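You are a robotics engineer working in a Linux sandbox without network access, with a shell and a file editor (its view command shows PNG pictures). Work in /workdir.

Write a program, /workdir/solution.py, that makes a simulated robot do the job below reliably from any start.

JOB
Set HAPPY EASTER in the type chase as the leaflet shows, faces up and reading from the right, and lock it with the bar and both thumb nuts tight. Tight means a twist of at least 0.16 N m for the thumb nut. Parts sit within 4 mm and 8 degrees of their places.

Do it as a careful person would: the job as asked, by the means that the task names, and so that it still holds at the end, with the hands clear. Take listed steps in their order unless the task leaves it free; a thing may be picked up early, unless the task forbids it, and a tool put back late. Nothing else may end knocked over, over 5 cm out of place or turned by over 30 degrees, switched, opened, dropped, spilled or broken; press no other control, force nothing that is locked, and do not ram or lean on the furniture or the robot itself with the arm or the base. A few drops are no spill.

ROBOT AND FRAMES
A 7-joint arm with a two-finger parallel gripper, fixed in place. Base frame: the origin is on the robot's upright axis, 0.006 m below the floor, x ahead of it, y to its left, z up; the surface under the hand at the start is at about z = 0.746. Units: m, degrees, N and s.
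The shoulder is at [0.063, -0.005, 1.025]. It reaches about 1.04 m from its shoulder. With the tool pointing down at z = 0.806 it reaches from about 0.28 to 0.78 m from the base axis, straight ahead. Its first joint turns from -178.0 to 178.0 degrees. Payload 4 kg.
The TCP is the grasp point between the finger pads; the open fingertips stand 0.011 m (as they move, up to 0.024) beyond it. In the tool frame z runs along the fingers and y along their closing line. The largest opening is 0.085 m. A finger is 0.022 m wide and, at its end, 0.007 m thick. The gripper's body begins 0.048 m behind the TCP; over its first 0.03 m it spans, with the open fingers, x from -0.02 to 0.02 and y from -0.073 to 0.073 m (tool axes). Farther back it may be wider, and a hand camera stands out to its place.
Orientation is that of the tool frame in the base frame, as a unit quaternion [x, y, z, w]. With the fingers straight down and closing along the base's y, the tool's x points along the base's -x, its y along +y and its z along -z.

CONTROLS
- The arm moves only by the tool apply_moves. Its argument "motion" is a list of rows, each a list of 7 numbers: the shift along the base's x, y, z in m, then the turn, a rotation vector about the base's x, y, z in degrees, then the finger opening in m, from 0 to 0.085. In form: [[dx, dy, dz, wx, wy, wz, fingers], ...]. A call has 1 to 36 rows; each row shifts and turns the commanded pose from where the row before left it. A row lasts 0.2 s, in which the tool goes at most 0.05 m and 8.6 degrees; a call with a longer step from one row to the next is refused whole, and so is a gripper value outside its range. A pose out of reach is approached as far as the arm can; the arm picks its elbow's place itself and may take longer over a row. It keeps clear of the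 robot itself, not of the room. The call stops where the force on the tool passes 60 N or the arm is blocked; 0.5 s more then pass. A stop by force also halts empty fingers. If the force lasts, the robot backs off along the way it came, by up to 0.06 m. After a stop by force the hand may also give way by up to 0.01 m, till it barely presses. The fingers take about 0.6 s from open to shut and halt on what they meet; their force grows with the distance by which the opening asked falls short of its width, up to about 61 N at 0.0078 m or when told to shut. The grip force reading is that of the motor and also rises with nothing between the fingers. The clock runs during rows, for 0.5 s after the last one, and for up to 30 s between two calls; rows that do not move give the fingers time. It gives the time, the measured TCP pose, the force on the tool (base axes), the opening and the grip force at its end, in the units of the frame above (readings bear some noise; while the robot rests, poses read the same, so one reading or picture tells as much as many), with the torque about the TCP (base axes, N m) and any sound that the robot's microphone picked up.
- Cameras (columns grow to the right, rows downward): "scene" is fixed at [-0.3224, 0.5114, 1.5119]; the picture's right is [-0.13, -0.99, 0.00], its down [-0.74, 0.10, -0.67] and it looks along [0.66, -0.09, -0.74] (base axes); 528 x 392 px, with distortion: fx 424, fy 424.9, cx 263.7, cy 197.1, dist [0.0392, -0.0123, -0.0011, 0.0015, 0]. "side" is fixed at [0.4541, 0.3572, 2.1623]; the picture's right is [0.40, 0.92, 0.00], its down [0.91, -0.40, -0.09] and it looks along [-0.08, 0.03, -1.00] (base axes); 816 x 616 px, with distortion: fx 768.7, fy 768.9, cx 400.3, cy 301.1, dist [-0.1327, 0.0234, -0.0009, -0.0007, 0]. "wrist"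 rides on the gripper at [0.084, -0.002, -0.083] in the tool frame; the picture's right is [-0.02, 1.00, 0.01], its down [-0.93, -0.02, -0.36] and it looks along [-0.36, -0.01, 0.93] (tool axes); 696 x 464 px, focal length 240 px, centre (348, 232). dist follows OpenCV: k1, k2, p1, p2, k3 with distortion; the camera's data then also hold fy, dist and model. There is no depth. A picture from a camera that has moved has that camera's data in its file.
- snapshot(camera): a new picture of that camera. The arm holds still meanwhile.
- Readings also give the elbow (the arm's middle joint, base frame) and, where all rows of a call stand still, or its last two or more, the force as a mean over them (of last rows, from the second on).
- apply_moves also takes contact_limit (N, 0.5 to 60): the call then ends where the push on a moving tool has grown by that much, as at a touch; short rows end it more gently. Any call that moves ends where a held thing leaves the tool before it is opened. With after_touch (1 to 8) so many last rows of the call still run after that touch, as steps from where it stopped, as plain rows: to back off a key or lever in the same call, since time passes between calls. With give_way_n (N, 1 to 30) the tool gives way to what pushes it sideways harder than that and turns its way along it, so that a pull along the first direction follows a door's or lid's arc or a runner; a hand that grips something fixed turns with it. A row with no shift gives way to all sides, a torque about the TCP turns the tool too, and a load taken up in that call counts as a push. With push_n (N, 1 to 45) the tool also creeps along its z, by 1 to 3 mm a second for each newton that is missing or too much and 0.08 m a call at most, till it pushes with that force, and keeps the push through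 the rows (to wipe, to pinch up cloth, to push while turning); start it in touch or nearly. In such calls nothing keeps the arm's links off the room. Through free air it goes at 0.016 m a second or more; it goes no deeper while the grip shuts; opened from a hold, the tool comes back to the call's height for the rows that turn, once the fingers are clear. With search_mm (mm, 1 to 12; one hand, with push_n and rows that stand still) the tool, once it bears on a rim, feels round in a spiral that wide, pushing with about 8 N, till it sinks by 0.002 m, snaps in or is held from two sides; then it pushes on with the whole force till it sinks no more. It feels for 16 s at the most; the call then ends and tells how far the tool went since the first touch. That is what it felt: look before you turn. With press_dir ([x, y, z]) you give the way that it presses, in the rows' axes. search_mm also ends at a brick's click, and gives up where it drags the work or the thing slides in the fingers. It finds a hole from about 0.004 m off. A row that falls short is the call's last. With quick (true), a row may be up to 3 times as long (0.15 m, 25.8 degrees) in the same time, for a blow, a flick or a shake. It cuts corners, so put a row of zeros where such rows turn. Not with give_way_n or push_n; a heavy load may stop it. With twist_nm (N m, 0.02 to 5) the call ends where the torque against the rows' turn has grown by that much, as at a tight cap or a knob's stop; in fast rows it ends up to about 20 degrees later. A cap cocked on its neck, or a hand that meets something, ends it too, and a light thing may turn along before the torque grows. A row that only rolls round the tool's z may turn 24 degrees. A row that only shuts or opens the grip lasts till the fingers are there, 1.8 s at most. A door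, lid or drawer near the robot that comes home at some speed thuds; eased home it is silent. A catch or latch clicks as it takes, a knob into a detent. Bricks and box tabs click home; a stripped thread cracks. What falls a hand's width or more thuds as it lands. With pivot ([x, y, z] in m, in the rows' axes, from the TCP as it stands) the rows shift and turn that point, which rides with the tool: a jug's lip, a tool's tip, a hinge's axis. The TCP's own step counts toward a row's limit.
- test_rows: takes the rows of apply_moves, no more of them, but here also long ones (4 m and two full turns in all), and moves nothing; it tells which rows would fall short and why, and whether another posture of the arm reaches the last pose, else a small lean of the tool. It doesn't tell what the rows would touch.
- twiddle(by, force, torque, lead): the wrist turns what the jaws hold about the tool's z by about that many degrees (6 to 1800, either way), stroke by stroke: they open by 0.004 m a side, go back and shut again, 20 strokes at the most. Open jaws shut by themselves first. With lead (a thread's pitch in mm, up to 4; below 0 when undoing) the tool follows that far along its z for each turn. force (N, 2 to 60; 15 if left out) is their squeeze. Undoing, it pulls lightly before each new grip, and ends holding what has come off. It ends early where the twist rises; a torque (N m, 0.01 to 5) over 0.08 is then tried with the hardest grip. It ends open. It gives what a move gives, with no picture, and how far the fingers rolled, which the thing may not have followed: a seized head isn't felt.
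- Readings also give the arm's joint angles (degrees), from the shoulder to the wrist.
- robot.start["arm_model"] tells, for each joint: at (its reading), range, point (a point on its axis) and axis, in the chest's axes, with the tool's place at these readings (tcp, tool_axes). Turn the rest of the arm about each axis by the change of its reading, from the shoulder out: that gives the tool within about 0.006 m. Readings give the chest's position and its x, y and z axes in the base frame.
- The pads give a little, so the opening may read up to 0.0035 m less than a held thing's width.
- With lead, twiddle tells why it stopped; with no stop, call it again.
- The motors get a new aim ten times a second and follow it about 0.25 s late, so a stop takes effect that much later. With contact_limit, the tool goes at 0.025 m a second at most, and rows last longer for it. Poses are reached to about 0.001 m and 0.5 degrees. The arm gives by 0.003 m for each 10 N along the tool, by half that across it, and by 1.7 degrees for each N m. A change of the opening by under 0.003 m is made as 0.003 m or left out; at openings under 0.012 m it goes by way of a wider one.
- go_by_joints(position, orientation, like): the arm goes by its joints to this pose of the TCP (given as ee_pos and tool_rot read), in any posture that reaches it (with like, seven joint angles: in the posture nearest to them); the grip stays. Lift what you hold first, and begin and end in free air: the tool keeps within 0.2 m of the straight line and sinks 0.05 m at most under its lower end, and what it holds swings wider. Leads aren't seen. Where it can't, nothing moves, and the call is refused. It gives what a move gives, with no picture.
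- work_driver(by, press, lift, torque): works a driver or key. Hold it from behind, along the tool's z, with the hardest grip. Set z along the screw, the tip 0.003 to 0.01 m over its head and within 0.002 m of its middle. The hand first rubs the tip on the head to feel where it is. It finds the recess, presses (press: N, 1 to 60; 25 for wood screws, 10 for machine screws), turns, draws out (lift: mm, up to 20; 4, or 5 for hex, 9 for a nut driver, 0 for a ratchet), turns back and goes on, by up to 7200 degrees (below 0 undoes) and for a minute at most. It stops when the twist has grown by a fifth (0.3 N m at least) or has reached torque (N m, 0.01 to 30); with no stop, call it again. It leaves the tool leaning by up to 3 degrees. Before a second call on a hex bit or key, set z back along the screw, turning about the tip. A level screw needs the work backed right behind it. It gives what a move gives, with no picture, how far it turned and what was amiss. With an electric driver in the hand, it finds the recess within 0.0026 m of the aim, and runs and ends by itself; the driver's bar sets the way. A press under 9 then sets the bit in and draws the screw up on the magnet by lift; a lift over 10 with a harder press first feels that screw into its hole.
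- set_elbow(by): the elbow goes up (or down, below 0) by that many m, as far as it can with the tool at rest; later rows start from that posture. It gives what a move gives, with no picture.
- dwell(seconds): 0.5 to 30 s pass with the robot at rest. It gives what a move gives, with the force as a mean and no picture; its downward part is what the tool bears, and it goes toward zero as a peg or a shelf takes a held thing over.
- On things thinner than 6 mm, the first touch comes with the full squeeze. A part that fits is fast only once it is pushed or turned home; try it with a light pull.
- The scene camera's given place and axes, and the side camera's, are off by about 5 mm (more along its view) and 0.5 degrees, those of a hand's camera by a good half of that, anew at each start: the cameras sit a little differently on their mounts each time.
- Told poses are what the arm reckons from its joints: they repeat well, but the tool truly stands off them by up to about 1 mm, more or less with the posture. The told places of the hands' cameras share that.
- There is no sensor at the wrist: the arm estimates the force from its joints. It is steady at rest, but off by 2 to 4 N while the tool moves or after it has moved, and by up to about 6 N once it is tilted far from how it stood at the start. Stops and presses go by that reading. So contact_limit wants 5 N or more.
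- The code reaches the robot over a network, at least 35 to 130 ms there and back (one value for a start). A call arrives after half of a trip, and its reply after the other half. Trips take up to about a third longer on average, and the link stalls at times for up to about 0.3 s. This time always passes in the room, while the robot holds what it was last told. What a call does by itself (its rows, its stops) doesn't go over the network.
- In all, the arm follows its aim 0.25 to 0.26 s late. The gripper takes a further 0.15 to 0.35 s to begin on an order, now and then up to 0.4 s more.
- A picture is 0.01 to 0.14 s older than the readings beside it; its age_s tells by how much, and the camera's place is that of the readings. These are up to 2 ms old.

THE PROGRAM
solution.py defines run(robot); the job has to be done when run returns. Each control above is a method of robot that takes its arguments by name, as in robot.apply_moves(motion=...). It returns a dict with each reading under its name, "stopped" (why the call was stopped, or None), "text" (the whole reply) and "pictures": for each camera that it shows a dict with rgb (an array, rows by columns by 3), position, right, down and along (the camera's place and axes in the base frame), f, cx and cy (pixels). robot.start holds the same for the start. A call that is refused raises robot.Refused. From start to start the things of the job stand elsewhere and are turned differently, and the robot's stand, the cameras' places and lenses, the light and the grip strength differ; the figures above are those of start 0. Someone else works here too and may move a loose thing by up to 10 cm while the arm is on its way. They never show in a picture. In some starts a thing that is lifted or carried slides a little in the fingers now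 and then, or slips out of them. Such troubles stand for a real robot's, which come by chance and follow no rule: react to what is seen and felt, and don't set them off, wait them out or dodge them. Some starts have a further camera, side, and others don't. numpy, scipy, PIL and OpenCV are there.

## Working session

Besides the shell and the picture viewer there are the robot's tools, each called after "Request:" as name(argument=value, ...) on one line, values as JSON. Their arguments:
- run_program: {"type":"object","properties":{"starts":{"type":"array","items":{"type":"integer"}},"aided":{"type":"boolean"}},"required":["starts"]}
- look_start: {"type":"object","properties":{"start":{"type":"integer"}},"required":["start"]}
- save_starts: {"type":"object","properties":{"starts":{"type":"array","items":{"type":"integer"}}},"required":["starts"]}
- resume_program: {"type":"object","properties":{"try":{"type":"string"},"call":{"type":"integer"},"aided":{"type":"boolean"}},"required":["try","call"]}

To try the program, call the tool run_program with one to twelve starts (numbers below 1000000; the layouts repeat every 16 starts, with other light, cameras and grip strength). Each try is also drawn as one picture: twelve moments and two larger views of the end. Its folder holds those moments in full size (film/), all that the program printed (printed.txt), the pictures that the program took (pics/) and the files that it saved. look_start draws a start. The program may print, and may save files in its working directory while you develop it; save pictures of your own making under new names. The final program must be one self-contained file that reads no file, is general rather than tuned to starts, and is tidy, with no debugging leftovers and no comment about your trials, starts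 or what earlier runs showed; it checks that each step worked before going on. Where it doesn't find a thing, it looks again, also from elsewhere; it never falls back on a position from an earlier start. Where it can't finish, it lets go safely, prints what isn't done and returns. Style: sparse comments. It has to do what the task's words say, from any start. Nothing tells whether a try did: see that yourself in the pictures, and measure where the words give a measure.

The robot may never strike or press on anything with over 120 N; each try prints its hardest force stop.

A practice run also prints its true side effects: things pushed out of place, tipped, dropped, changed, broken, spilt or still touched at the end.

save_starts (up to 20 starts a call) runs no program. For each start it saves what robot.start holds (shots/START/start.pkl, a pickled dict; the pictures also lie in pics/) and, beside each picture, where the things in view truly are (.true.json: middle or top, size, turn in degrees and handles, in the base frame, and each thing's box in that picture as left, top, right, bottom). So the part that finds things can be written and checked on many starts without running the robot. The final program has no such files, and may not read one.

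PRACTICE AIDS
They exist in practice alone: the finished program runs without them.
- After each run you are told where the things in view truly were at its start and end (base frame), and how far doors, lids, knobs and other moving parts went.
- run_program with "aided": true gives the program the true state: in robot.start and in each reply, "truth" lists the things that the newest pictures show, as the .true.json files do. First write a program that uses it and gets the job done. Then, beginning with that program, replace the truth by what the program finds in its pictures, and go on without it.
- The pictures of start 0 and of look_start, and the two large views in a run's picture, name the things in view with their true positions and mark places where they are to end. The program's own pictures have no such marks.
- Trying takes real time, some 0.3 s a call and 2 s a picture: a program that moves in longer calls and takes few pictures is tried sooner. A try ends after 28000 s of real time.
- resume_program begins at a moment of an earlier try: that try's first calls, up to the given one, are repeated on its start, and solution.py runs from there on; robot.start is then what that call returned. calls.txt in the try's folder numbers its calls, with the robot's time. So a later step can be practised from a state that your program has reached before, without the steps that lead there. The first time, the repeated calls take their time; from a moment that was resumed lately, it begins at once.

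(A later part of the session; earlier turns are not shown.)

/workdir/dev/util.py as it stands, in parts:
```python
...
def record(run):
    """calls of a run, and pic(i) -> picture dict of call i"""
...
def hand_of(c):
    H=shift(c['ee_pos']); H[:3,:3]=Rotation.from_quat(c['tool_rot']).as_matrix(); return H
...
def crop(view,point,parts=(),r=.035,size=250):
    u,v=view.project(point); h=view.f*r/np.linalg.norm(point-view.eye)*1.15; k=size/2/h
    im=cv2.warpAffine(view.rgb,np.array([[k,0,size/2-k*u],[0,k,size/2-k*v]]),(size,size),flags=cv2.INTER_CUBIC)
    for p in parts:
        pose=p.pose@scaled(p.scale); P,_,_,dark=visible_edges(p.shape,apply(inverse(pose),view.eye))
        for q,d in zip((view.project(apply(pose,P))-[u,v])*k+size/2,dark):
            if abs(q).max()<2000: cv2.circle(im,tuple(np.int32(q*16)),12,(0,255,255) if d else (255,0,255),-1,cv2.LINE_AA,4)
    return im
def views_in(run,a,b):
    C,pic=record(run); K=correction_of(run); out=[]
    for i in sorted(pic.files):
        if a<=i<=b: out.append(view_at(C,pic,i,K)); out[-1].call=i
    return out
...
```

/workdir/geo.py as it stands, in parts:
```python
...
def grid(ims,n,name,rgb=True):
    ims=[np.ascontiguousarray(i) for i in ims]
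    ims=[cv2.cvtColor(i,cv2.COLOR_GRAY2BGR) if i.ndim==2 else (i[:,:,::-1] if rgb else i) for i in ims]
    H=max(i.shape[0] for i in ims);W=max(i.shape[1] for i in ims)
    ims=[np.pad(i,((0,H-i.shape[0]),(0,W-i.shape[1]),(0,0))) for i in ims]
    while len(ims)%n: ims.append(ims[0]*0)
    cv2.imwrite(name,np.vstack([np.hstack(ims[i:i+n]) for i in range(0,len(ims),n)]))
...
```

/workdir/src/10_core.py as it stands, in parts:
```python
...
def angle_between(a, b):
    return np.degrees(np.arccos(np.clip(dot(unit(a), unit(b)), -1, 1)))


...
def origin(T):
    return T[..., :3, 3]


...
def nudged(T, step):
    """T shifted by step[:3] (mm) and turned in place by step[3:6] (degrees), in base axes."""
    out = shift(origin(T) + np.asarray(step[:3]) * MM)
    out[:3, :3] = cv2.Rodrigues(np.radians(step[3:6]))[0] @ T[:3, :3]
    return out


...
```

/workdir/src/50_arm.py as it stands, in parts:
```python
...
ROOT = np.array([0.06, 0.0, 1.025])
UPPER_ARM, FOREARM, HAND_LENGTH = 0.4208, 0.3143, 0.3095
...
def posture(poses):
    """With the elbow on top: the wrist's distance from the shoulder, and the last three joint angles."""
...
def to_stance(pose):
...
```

```bash
cd /workdir; cat > dev/jt.py <<'E'
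from dev.util import *
run=sys.argv[1]; a,b=map(int,sys.argv[2:4])
C,pic=record(run)
for i in range(a,b+1):
    n,k,r=C[i]
    if n=='snapshot': continue
    H=hand_of(r)
    print(i,n[:6],len(k.get('motion',[])),np.round(r['joint angles']).astype(int),'st',np.round(to_stance(H)*[1,1e3,1e3,1,1,1]).astype(int),'el',np.round(r['elbow'],2), 'OOR' if 'out of reach' in r['text'] else '')
E
python3 -m dev.jt 027_start134 346 403; python3 - <<'E'
from dev.util import *
C,pic=record('027_start134')
for i in (356,357,363,364,391,396,397): print(i,C[i][2]['text'][:420].replace('\n',' | ')); print()
E
```

```text
347 apply_ 8 [  91   70  -26   33 -155  -80   19] st [  97  699  808 -153    0    0] el [0.06 0.39 1.17] 
349 apply_ 7 [  74   60  -38   63 -138  -50   10] st [  90  716  823 -146   18    1] el [0.17 0.35 1.24] 
351 set_el 0 [  84   56  -14   63 -166  -44   25] st [  90  716  823 -146   18    1] el [0.1  0.34 1.26] OOR
352 apply_ 7 [  70   60  -30   56 -152  -52   28] st [  83  733  842 -139   18    4] el [0.19 0.34 1.24] 
354 apply_ 19 [  81   68  -49   46 -134  -79  129] st [ 96 667 819 -32   0   0] el [0.13 0.38 1.18] 
356 apply_ 26 [ 70  81 -91  64 -93 -90 176] st [ 96 649 819  34   7   0] el [0.21 0.39 1.1 ] OOR
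357 apply_ 8 [ 70  85 -99  67 -86 -95 176] st [ 96 637 819  36   6   0] el [0.22 0.39 1.06] OOR
358 apply_ 27 [   3   85 -105   43  -73  -89  118] st [ 19 764 856 -36  18  -2] el [0.48 0.01 1.07] 
360 set_el 0 [  14   62  -20   44 -156  -59  133] st [ 19 764 856 -36  18  -2] el [0.42 0.08 1.22] OOR
361 apply_ 11 [  10   67  -31   39 -151  -78   74] st [ 19 684 821 -95   0   0] el [0.44 0.06 1.19] 
363 apply_ 36 [  51   97 -119  127 -103 -117  175] st [ 90 317 821  85   0   0] el [0.33 0.32 0.98] OOR
364 apply_ 15 [  46   96 -119  126 -102 -117  175] st [ 85 327 822  83   0   0] el [0.36 0.29 0.98] OOR
365 apply_ 19 [ 50  85 -95  57 -92 -97 113] st [ 73 637 802 -32   0   0] el [0.34 0.31 1.07] 
367 set_el 0 [  67   59  -15   58 -166  -65  140] st [ 73 637 802 -32   0   0] el [0.2  0.33 1.24] OOR
368 apply_ 6 [  70   66  -29   43 -153  -76  132] st [ 78 676 817 -38   0   0] el [0.2  0.36 1.2 ] 
370 apply_ 7 [  79   70  -30   35 -148  -61  139] st [ 86 790 814 -30  18   0] el [0.14 0.39 1.17] 
372 apply_ 22 [  80   70  -21   40 -151  -39   16] st [  86  860  824 -151   34   -1] el [0.13 0.39 1.17] 
374 apply_ 10 [  82   62  -33   56 -149  -69   49] st [  95  641  812 -115    0    0] el [0.12 0.36 1.23] 
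376 apply_ 13 [  82   64  -32   58 -149  -65   49] st [  95  640  776 -115    0    0] el [0.12 0.37 1.21] 
377 apply_ 3 [  82   64  -32   58 -149  -65   49] st [  95  640  776 -115    0    0] el [0.12 0.37 1.21] 
378 apply_ 6 [  82   61  -33   56 -149  -70   49] st [  95  640  817 -115    0    0] el [0.12 0.36 1.23] 
380 apply_ 12 [  51   57  -28   63 -155  -65   52] st [  63  616  818 -113    0    0] el [0.28 0.27 1.26] 
382 apply_ 14 [  51   60  -27   65 -153  -61   51] st [  63  616  778 -113    0    0] el [0.29 0.28 1.24] 
383 apply_ 3 [  51   60  -27   65 -153  -61   51] st [  63  616  778 -113    0    0] el [0.29 0.28 1.24] 
384 apply_ 5 [  51   58  -29   64 -153  -65   51] st [  63  616  812 -113    0    0] el [0.29 0.27 1.25] 
385 apply_ 7 [  56   58  -34   60 -150  -70   65] st [ 70 623 836 -98   0   0] el [0.26 0.29 1.25] 
387 apply_ 11 [  63   50  -18   80 -152  -37    0] st [  71  655  820 -158   18   -2] el [0.21 0.28 1.3 ] 
389 apply_ 6 [  64   53  -29   74 -154  -60   -4] st [  79  580  817 -166    0    0] el [0.21 0.3  1.28] 
391 set_el 0 [  74   50  -10   74 -171  -57    8] st [  79  580  816 -166    0    0] el [0.16 0.31 1.3 ] OOR
392 apply_ 23 [  62   76  -54   32 -136 -103  155] st [ 74 596 819 -11 -20   4] el [0.26 0.35 1.13] 
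394 apply_ 9 [  38   64  -50   66 -141  -88  128] st [ 59 504 821 -26 -20  -1] el [0.36 0.23 1.22] 
396 apply_ 17 [  43   80  -89   56  -98 -109  176] st [ 61 576 836  33 -11  -9] el [0.37 0.27 1.1 ] OOR
397 apply_ 8 [  44   86 -103   56  -85 -118  176] st [ 62 576 835  34 -11  -9] el [0.37 0.28 1.06] OOR
398 apply_ 8 [  44   86 -103   56  -85 -118  176] st [ 61 576 835  34 -11  -9] el [0.37 0.28 1.06] OOR
399 apply_ 8 [  44   86 -103   57  -85 -118  175] st [ 62 575 836  34 -11 -10] el [0.37 0.28 1.06] OOR
400 apply_ 8 [  44   86 -103   57  -85 -118  175] st [ 62 575 835  34 -11 -10] el [0.37 0.28 1.06] OOR
401 apply_ 8 [  44   86 -103   58  -85 -117  175] st [ 62 575 836  35 -10 -10] el [0.37 0.28 1.06] OOR
402 apply_ 8 [  44   86 -103   58  -85 -117  176] st [ 62 575 834  35 -10 -10] el [0.37 0.28 1.06] OOR
403 apply_ 8 [  44   86 -103   58  -85 -117  176] st [ 62 575 834  35 -10 -10] el [0.37 0.28 1.06] OOR
356 time_s: 634.4 | ee_pos: [-0.0124, 0.6445, 0.8187] | tool_rot: [0.422, 0.905, 0.05, -0.027] | force: [-0.5, 0.5, -0.9] | wrist_torque: [0.04, -0.04, -0.12] | width: 0.0852 | gripper_force: 0.0 | joint angles: [70.5, 81.2, -90.7, 63.7, -93.3, -89.6, 175.6] | elbow: [0.2101, 0.3868, 1.095] | out of reach, approached as far as the arm can: row 9 (row 9: joint 7 at its end (1 is at the shoulder); short by 0.001 m and 5.0 degrees) | joints al

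357 time_s: 644.5 | ee_pos: [-0.0108, 0.6326, 0.8189] | tool_rot: [0.406, 0.912, 0.049, -0.027] | force: [-1.2, 1.2, -1.6] | wrist_torque: [-0.08, -0.15, 0.05] | width: 0.0852 | gripper_force: 0.0 | joint angles: [69.5, 85.4, -99.0, 67.2, -86.4, -95.3, 175.5] | elbow: [0.2179, 0.3878, 1.0648] | out of reach, approached as far as the arm can: row 1 (row 1: joint 7 at its end (1 is at the shoulder); short by 0.027 m and 5.0 degrees) | joints 

363 time_s: 667.2 | ee_pos: [0.058, 0.3167, 0.8208] | tool_rot: [0.041, 0.999, 0.002, 0.003] | force: [0.2, 0.6, -2.2] | wrist_torque: [-0.21, -0.01, -0.21] | width: 0.0852 | gripper_force: 0.1 | joint angles: [51.3, 96.6, -119.2, 127.4, -102.9, -117.4, 175.3] | elbow: [0.3329, 0.317, 0.982] | out of reach, approached as far as the arm can: row 33 (row 33: joint 6, 7 at its end (1 is at the shoulder); short by 0.013 m and 7.0 degrees) | joi

364 time_s: 668.2 | ee_pos: [0.0879, 0.3256, 0.8222] | tool_rot: [0.102, 0.995, 0.003, 0.004] | force: [0.0, 0.9, -1.4] | wrist_torque: [-0.11, 0.15, 0.06] | width: 0.0852 | gripper_force: 0.0 | joint angles: [46.2, 96.5, -118.8, 125.7, -101.8, -117.4, 175.4] | elbow: [0.3611, 0.2923, 0.9831] | out of reach, approached as far as the arm can: row 2 (row 2: joint 6, 7 at its end (1 is at the shoulder); short by 0.035 m and 7.0 degrees) | join

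391 time_s: 722.0 | ee_pos: [0.1752, 0.5687, 0.8165] | tool_rot: [0.723, -0.691, 0.001, 0.001] | force: [-0.6, 0.6, -1.4] | wrist_torque: [-0.06, 0.04, -0.25] | width: 0.0852 | gripper_force: 0.1 | joint angles: [73.5, 49.9, -9.8, 74.0, -171.0, -57.0, 7.8] | elbow: [0.1562, 0.3061, 1.2968] | out of reach, approached as far as the arm can: row 1 | chest position: [-0.0, -0.0, 1.0249] | chest axes: [[1.0, 0.0, 0.0], [0.0, 1.0, 0.0], [0.0, 0.0, 

396 time_s: 746.3 | ee_pos: [0.3354, 0.5064, 0.8355] | tool_rot: [0.674, 0.728, -0.074, 0.102] | force: [-0.9, 0.3, -0.9] | wrist_torque: [-0.06, -0.04, -0.13] | width: 0.0388 | gripper_force: 0.0 | joint angles: [43.0, 80.2, -89.2, 55.7, -98.0, -109.3, 175.5] | elbow: [0.371, 0.2731, 1.1022] | out of reach, approached as far as the arm can: row 10 (row 10: joint 7 at its end (1 is at the shoulder); short by 0.007 m and 6.0 degrees) | joint

397 time_s: 748.7 | ee_pos: [0.3348, 0.5063, 0.835] | tool_rot: [0.668, 0.734, -0.074, 0.102] | force: [-1.7, -0.3, -1.8] | wrist_torque: [-0.03, -0.24, 0.13] | width: 0.0388 | gripper_force: 0.0 | joint angles: [44.0, 86.4, -103.3, 56.1, -85.0, -117.6, 175.6] | elbow: [0.371, 0.2819, 1.0569] | out of reach, approached as far as the arm can: row 1 (row 1: joint 6, 7 at its end (1 is at the shoulder); short by 0.008 m and 6.0 degrees) | join
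```

```bash
cd /workdir; python3 -m dev.jt 027_start134 326 347; python3 - <<'E'
from dev.util import *
import glob
for d in sorted(glob.glob('/workdir/runs/02*_start*')):
    try: C,pic=record(d)
    except Exception as e: continue
    J=np.array([c[2]['joint angles'] for c in C if 'joint angles' in c[2]])
    k=[i for i,c in enumerate(C) if 'joint angles' in c[2] and c[2]['joint angles'][5]<0]
    print(os.path.basename(d),'min j6 %.0f'%J[3:,5].min(),'max|j5| %.0f'%abs(J[3:,4]).max(),'max|j3| %.0f'%abs(J[3:,2]).max(), len(k), k[:3],sum('out of reach' in c[2].get('text','') and c[0]=='apply_moves' for c in C))
E
```

```text
327 apply_ 5 [-15  17 -46  83  17  66 -13] st [  19  500 1110    0   19    0] el [ 0.17 -0.04  1.43] 
329 apply_ 5 [-24  16 -44  83  15  66 -12] st [   8  500 1110    0   19    0] el [ 0.16 -0.05  1.43] 
331 apply_ 5 [-31  16 -39  83  13  66 -11] st [  -2  500 1110    0   19    0] el [ 0.15 -0.06  1.43] 
333 set_el 0 [-12  12 -13  84   4  65  -3] st [  -2  500 1110    0   19    0] el [ 0.15 -0.02  1.44] OOR
334 apply_ 20 [ 26  68 -11  28  13  67 -40] st [ 27 797 856 -36  18  -2] el [0.41 0.16 1.18] 
336 apply_ 15 [  30   62    6   53   -2   31 -126] st [  26  830  830 -125   34   -3] el [0.39 0.18 1.22] 
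338 apply_ 8 [  38   68   16   32   -9   48 -161] st [  32  869  876 -160   33   -6] el [0.37 0.24 1.18] 
340 apply_ 36 [  60   38  -38   89 -143  -47   85] st [ 82 585 921 -66  18  -2] el [0.19 0.22 1.36] 
341 apply_ 9 [  74   71  -37   35 -139  -64  100] st [ 82 790 824 -66  18  -2] el [0.17 0.38 1.16] 
343 apply_ 12 [  79   60  -15   62 -144  -30   26] st [  84  800  830 -128   34   -5] el [0.13 0.35 1.24] 
345 apply_ 4 [  79   60  -15   62 -144  -30   26] st [  84  800  830 -128   34   -5] el [0.13 0.35 1.24] 
347 apply_ 8 [  91   70  -26   33 -155  -80   19] st [  97  699  808 -153    0    0] el [0.06 0.39 1.17] 
020_start119 min j6 17 max|j5| 54 max|j3| 46 0 [] 0
020_start120 min j6 15 max|j5| 76 max|j3| 53 0 [] 0
020_start121 min j6 11 max|j5| 80 max|j3| 82 0 [] 4
021_start112 min j6 88 max|j5| 48 max|j3| 74 0 [] 0
021_start121 min j6 87 max|j5| 46 max|j3| 70 0 [] 0
022_start123 min j6 9 max|j5| 55 max|j3| 57 0 [] 0
022_start124 min j6 18 max|j5| 64 max|j3| 56 0 [] 0
022_start125 min j6 12 max|j5| 69 max|j3| 79 0 [] 0
022_start126 min j6 13 max|j5| 98 max|j3| 81 0 [] 0
022_start127 min j6 10 max|j5| 70 max|j3| 76 0 [] 0
022_start128 min j6 3 max|j5| 85 max|j3| 93 0 [] 0
023_start18 min j6 9 max|j5| 74 max|j3| 144 0 [] 5
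023_start21 min j6 10 max|j5| 69 max|j3| 70 0 [] 3
024_start17 min j6 19 max|j5| 57 max|j3| 77 0 [] 0
024_start19 min j6 9 max|j5| 60 max|j3| 80 0 [] 0
025_start17 min j6 19 max|j5| 54 max|j3| 48 0 [] 0
026_start19 min j6 13 max|j5| 65 max|j3| 80 0 [] 0
026_start20 min j6 9 max|j5| 55 max|j3| 80 0 [] 0
026_start22 min j6 3 max|j5| 72 max|j3| 78 0 [] 1
026_start26 min j6 12 max|j5| 72 max|j3| 70 0 [] 0
027_start129 min j6 19 max|j5| 64 max|j3| 82 0 [] 0
027_start130 min j6 14 max|j5| 51 max|j3| 52 0 [] 0
027_start131 min j6 16 max|j5| 59 max|j3| 67 0 [] 0
027_start132 min j6 4 max|j5| 66 max|j3| 79 0 [] 0
027_start133 min j6 18 max|j5| 77 max|j3| 64 0 [] 0
027_start134 min j6 -118 max|j5| 171 max|j3| 119 43 [340, 341, 343] 12
027_start138 min j6 6 max|j5| 61 max|j3| 55 0 [] 0
```

```bash
cd /workdir; python3 - <<'E'
from dev.util import *
C,pic=record('027_start134')
H=hand_of(C[338][2]); P=[H]
for r in C[340][1]['motion']:
    P.append(nudged(P[-1],np.r_[np.array(r[:3])*1e3,r[3:6]]))
P=np.array(P)
for p,a in zip(P[::2],np.array(posture(P)).T[::2]): print(np.round(to_stance(p)*[1,1e3,1e3,1,1,1]).astype(int),np.round(a,2))
E
cat dev/ident.py; python3 -m dev.ident 027_start134 127
```

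```text
[  32  869  876 -160   33   -6] [   0.71    9.8    47.85 -167.38]
[  32  825  921 -160   33   -6] [   0.67   10.96   42.84 -169.05]
[  32  736  921 -160   33   -6] [   0.59   15.92   29.09 -175.33]
[ 32 647 921 200  33  -6] [  0.5   24.39  19.67 175.04]
[ 32 558 921 200  33  -6] [  0.42  40.52  13.09 157.65]
[ 32 469 921 200  33  -6] [  0.34  67.83   9.96 128.73]
[ 32 380 921 200  33  -6] [  0.26  90.52  10.58 103.56]
[ 37 380 921 210  32  -6] [  0.27  72.72  10.03 131.91]
[ 42 380 921 219  30  -5] [  0.28  55.31  10.49 159.82]
[  48  380  921 -131   29   -5] [   0.29   40.99   11.76 -175.4 ]
[  53  380  921 -121   27   -4] [   0.3    30.31   13.57 -154.32]
[  58  380  921 -111   25   -4] [   0.3    22.57   15.7  -136.21]
[  63  380  921 -101   24   -4] [   0.31   16.92   17.99 -120.23]
[ 69 380 921 -91  22  -3] [   0.32   12.7    20.37 -105.71]
[ 74 380 921 -81  20  -3] [  0.33   9.47  22.79 -92.22]
[ 79 380 921 -71  19  -2] [  0.34   6.95  25.23 -79.46]
[ 82 421 921 -66  18  -2] [  0.38   5.38  28.18 -72.51]
[ 82 503 921 -66  18  -2] [  0.45   4.42  33.23 -71.11]
[ 82 585 921 -66  18  -2] [  0.53   3.64  40.15 -69.95]
"""python3 -m dev.ident RUN call... : redo an identify on the recorded views"""
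from dev.replay import *
import re
def cases(run):
    L=open(f'/workdir/runs/{run}/log.txt').read().split('\n'); prev=0; out={}
    for l in L:
        m=re.match(r'\[(\d+)\]\s+identify \[(.*?)\] (\w+) -> (.*)',l)
        if m: out[int(m[1])+sum(int(k)==int(m[1]) for k in out)/10]=(prev,np.array(m[2].split(),float)*MM,m[3]=='True',m[4])
        m=re.match(r'\[(\d+)\]',l)
        if m and '!!' not in l: prev=int(m[1])
    cal=[l for l in L if 'calibrate' in l and 'True' in l][0]
    z=float(re.search(r'chase\(\S+ \S+ (\S+)',cal)[1]); sc=float(re.findall(r'[\d.]+',cal)[-1])
    return out,(z-PLATE)*MM,sc
def redo(run,call,cs=None):
    cs,table,sc=cs or cases(run); prev,mid,th,was=cs[call]
    V=views_in(run,prev-8,call); new=[v for v in V if v.call>prev]
    j=Scout(None,0); j.terrain=Terrain(table,None); j.chase=Part('chase',np.eye(4),sc); j.views=[v for v in V if v.call<=prev and v.opening>.07]
    def look_at(*a,**k):
        if not new: raise Mishap('no more')
        j.views.append(new.pop(0)); return j.views[-1]
    j.look_at=look_at
    try: p=j.identify(mid,th)
    except Mishap: p=None
    return p,mid,[v for v in j.views+new if v.sees(mid)][-6:],was,sc,table
if __name__=='__main__':
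    ims=[]; run=None
    for a in sys.argv[1:]:
        if 'start' in a: run=a; continue
        p,mid,V,was,sc,table=redo(run,float(a))
        print(a,'was',was,'now',p and (p.kind,np.round(origin(p.pose)/MM,1),round(float(p.tilt)),round(float(p.share),2),np.round(p.scale/sc,3)),'table',round(table/MM,1))
        ims+=[crop(v,p.centre if p else mid,[p] if p else [],.022,190) for v in V]+[np.zeros((190,190,3),np.uint8)]*(6-len(V))
    grid(ims,6,'v/a.jpg')
127 was None  now None table 749.2
```

View /workdir/v/a.jpg

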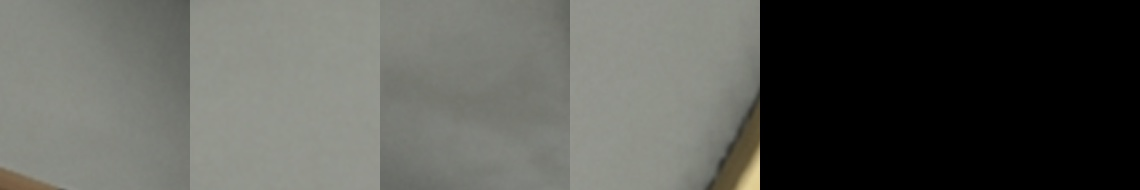

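```bash
cd /workdir; ls runs/027_start134; cat dev/replay.py; python3 - <<'E'
from dev.util import *
V=views_in('027_start134',119,127)+views_in('027_start134',305,314)
ims=[crop(v,np.array([-.07,.472,.764]),[],.1,280) for v in V][:8]
grid(ims,4,'v/a.jpg')
E
```

```text
calls.pkl
calls.txt
film
film.png
fits.pkl
log.txt
pics
printed.txt
solution.py
states.pkl
"""state(run, call): the job as it stood when that call was about to be made (run's own solution replayed), rebuilt on current sources"""
from dev.util import *
import dev.util as U, io, contextlib as cl
class Stop(BaseException): pass
def _plain(p): return p and (p.kind,p.pose,p.scale)
def replay(run,calls):
    C,pic=record(run); G={'_REPLAY':1,'__name__':'sol'}; n=[0]
    class R:
        Refused=type('Refused',(Exception,),{})
        start=dict(C[0][2])
        def __getattr__(self,name):
            def call(**kw):
                n[0]+=1; i=n[0]
                if i in calls:
                    j=G['_JOB']; a=j.arm
                    pickle.dump(dict(terrain=vars(j.terrain),chase=_plain(j.chase),held=_plain(j.held),loose=[*map(_plain,j.loose)],seated=[*map(_plain,j.seated)],azimuth=j.azimuth,
                        arm={k:v for k,v in vars(a).items() if k not in('robot','sample')}),open(f'/tmp/state_{run}_{i}.pkl','wb'))
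                    if i==max(calls): raise Stop
                assert C[i][0]==name,(i,name)
                r=dict(C[i][2])
                if i in pic.files: r['pictures']={'wrist':pic(i)}
                return r
            return call
    exec(compile(open(f'/workdir/runs/{run}/solution.py').read(),'sol','exec'),G)
    out=io.StringIO()
    with cl.suppress(Stop),cl.redirect_stdout(out): G['run'](R())
    if n[0]<max(calls): print(out.getvalue()[-800:])
def state(run,call,also=()):
    f=f'/tmp/state_{run}_{call}.pkl'
    if not os.path.exists(f): replay(run,[call,*also])
    return rebuilt(run,pickle.load(open(f,'rb')))
def rebuilt(run,s):
    C,pic=record(run)
    arm=Arm.__new__(Arm); vars(arm).update(s['arm']); arm.sample=view_at(C,pic,1)
    j=Compositor(arm,s['azimuth']); j.terrain=Terrain.__new__(Terrain); vars(j.terrain).update(s['terrain'])
    j.chase,j.held=Part(*s['chase']),s['held'] and Part(*s['held']); j.loose,j.seated=[Part(*p) for p in s['loose']],[Part(*p) for p in s['seated']]
    return j
def saved(run,call):
    """the last state saved by the dev tail at or before a call"""
    import zlib
    S=pickle.load(open(f'/workdir/runs/{run}/states.pkl','rb')); c,s=[x for x in S if x[0]<=call][-1]
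    return rebuilt(run,pickle.loads(zlib.decompress(s)))
def hm(j,H,c,r=70):
    u,v=np.int32(cell_of(c)); im=cv2.applyColorMap(np.uint8(np.clip(np.sqrt(np.maximum(H-j.terrain.table,0)/.3),0,1)*255),cv2.COLORMAP_TURBO)[...,::-1]
    return cv2.resize(im[v-r:v+r,u-r:u+r][::-1],(380,380),interpolation=cv2.INTER_NEAREST)
def cm(V,z,c,r=70):
    u,v=np.int32(cell_of(c)); return cv2.resize(np.uint8(mosaic(V,z))[v-r:v+r,u-r:u+r][::-1],(380,380))
```

View /workdir/v/a.jpg

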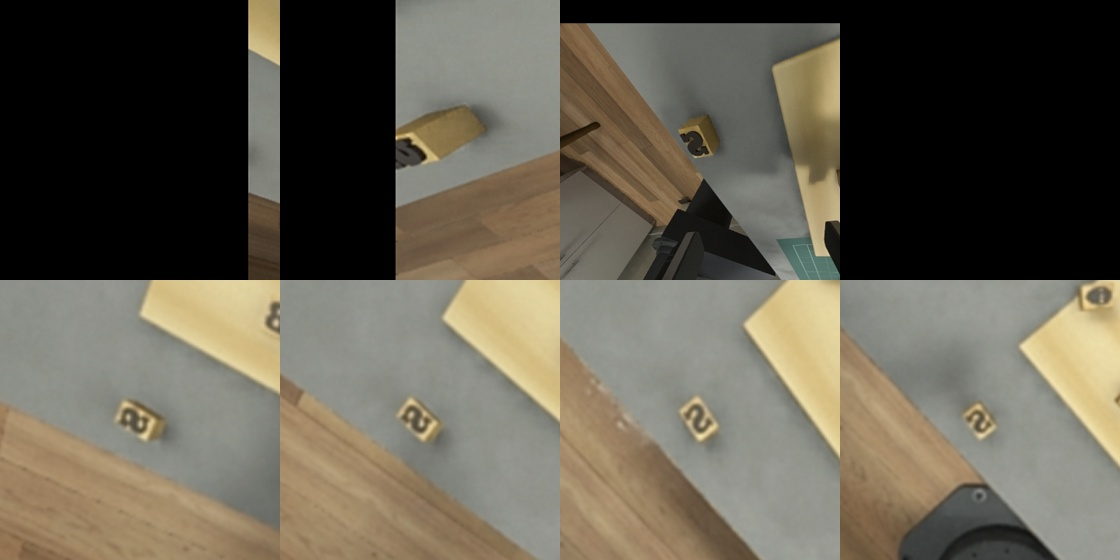

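```bash
cd /workdir; python3 - <<'E'
from dev.util import *
def margin(poses):
    arm = origin(poses) - HAND_LENGTH * poses[..., :3, 2] - ROOT
    s=np.linalg.norm(arm,axis=-1)
    beta=np.degrees(np.arccos(np.clip((s*s+FOREARM**2-UPPER_ARM**2)/(2*s*FOREARM),-1,1)))
    return angle_between(arm,poses[...,:3,2])-beta
for d in sorted(glob.glob('/workdir/runs/02[0267]*_start*')):
    try: C,pic=record(d)
    except Exception as e: continue
    g=[];l=[];e=[];way=[]
    prev=None
    for n,k,r in C:
        if 'joint angles' not in r: continue
        H=hand_of(r)
        if n=='apply_moves':
            m=margin(H); (g if 'contact_limit' in k else l).append(m); e.append(abs(r['joint angles'][5])-m)
            P=[prev]
            for row in k['motion']: P.append(nudged(P[-1],np.r_[np.array(row[:3])*1e3,row[3:6]]))
            way.append(margin(np.array(P)).min())
        prev=H
    print(os.path.basename(d),'grips',np.sort(g)[:4].round(),'looks',np.sort(l)[:4].round(),'way',np.sort(way)[:4].round(),'j6-m min %.1f'%min(e))
E
cat dev/tail_resume.py; grep -n "posture(" src/*.py
```

```text
020_start119 grips [17. 22. 27. 29.] looks [12. 16. 17. 18.] way [12. 12. 16. 16.] j6-m min -0.1
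020_start120 grips [16. 19. 22. 25.] looks [ 8. 13. 13. 14.] way [1. 1. 8. 8.] j6-m min -0.2
020_start121 grips [19. 23. 26. 28.] looks [10. 10. 12. 12.] way [-0.  0.  0.  0.] j6-m min -0.1
022_start123 grips [16. 19. 28. 30.] looks [ 9. 12. 15. 16.] way [ 9. 11. 12. 15.] j6-m min -0.2
022_start124 grips [ 8. 20. 21. 23.] looks [ 8. 15. 15. 18.] way [ 8.  8.  8. 15.] j6-m min -0.2
022_start125 grips [25. 30. 31. 32.] looks [12. 15. 18. 21.] way [12. 12. 15. 15.] j6-m min -0.2
022_start126 grips [ 3. 20. 23. 28.] looks [ 4.  8.  9. 10.] way [3. 3. 4. 8.] j6-m min -0.1
022_start127 grips [24. 26. 26. 26.] looks [10. 16. 20. 21.] way [10. 10. 16. 17.] j6-m min -0.1
022_start128 grips [ 3. 28. 30. 32.] looks [ 3.  9. 10. 12.] way [3. 3. 3. 9.] j6-m min -0.2
026_start19 grips [44.] looks [ 8. 16. 17. 17.] way [-0.  0.  0.  1.] j6-m min -0.1
026_start20 grips [ 5. 46. 51.] looks [ 5.  9.  9. 10.] way [5. 5. 6. 8.] j6-m min -0.1
026_start22 grips [ 1.  5. 14. 15.] looks [1. 5. 7. 8.] way [0. 0. 1. 1.] j6-m min -0.2
026_start26 grips [ 6.  9.  9. 11.] looks [ 5.  9.  9. 10.] way [5. 6. 6. 9.] j6-m min -0.2
027_start129 grips [24. 24. 28. 30.] looks [ 9. 16. 21. 21.] way [ 2.  8.  9. 16.] j6-m min -0.1
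027_start130 grips [14. 19. 20. 27.] looks [13. 14. 14. 14.] way [13. 13. 14. 14.] j6-m min -0.1
027_start131 grips [18. 30. 30. 31.] looks [ 8. 13. 17. 18.] way [ 8.  8. 13. 13.] j6-m min -0.2
027_start132 grips [17. 21. 26. 26.] looks [4. 5. 5. 5.] way [4. 4. 4. 4.] j6-m min -0.1
027_start133 grips [ 8. 23. 30. 30.] looks [ 9.  9. 11. 11.] way [0. 1. 8. 8.] j6-m min -0.2
027_start134 grips [ 8. 23. 25. 33.] looks [ 8. 11. 13. 14.] way [-0.  1.  3.  4.] j6-m min -0.2
027_start138 grips [ 6. 11. 14. 14.] looks [ 6.  6. 10. 10.] way [5. 6. 6. 6.] j6-m min -0.2

def _resumed(robot):
    import zlib
    name, call, count = open("/workdir/dev/resume.txt").read().split()
    s = _pickle.loads(zlib.decompress([x for x in _pickle.load(open(f"/workdir/runs/{name}/states.pkl", "rb")) if x[0] <= int(call)][-1][1]))
    robot.start = robot.dwell(seconds=0.5)
    j = Compositor(Arm(robot), s["azimuth"]); j.arm.correction = s["arm"]["correction"]
    j.terrain = Terrain.__new__(Terrain); vars(j.terrain).update(s["terrain"])
    j.chase, j.loose = Part(*s["chase"]), [Part(*p[:3]) for p in s["loose"]]
    for p in j.loose: p.share = 0.9
    places = seats(j.chase.scale); j.seated, j.stock = places[:len(s["seated"])], list(j.loose)
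    try:
        for seat in places[len(j.seated):][:int(count)]: j.install(seat)
        j.inspect(); print("done")
    except Mishap as e: print("Stopped", e)
    finally: _pickle.dump((_FITS, j.arm.correction), open("fits.pkl", "wb")); _pickle.dump(_STATES, open("states.pkl", "wb"))
run = _recorded(_resumed)
src/50_arm.py:11:def posture(poses):
src/50_arm.py:24:    stretch, swivel, bend, roll = posture(poses)
src/50_arm.py:41:    roll = posture(pose)[3]
src/65_terrain.py:51:        stretch, swivel, bend, _ = posture(poses[begun:])
src/85_plan.py:60:    costs = lean(hands) / 5 + 40 * abs(hands[:, 2, 1]) + 150 * np.maximum(posture(hands)[0] - 0.68, 0)
```

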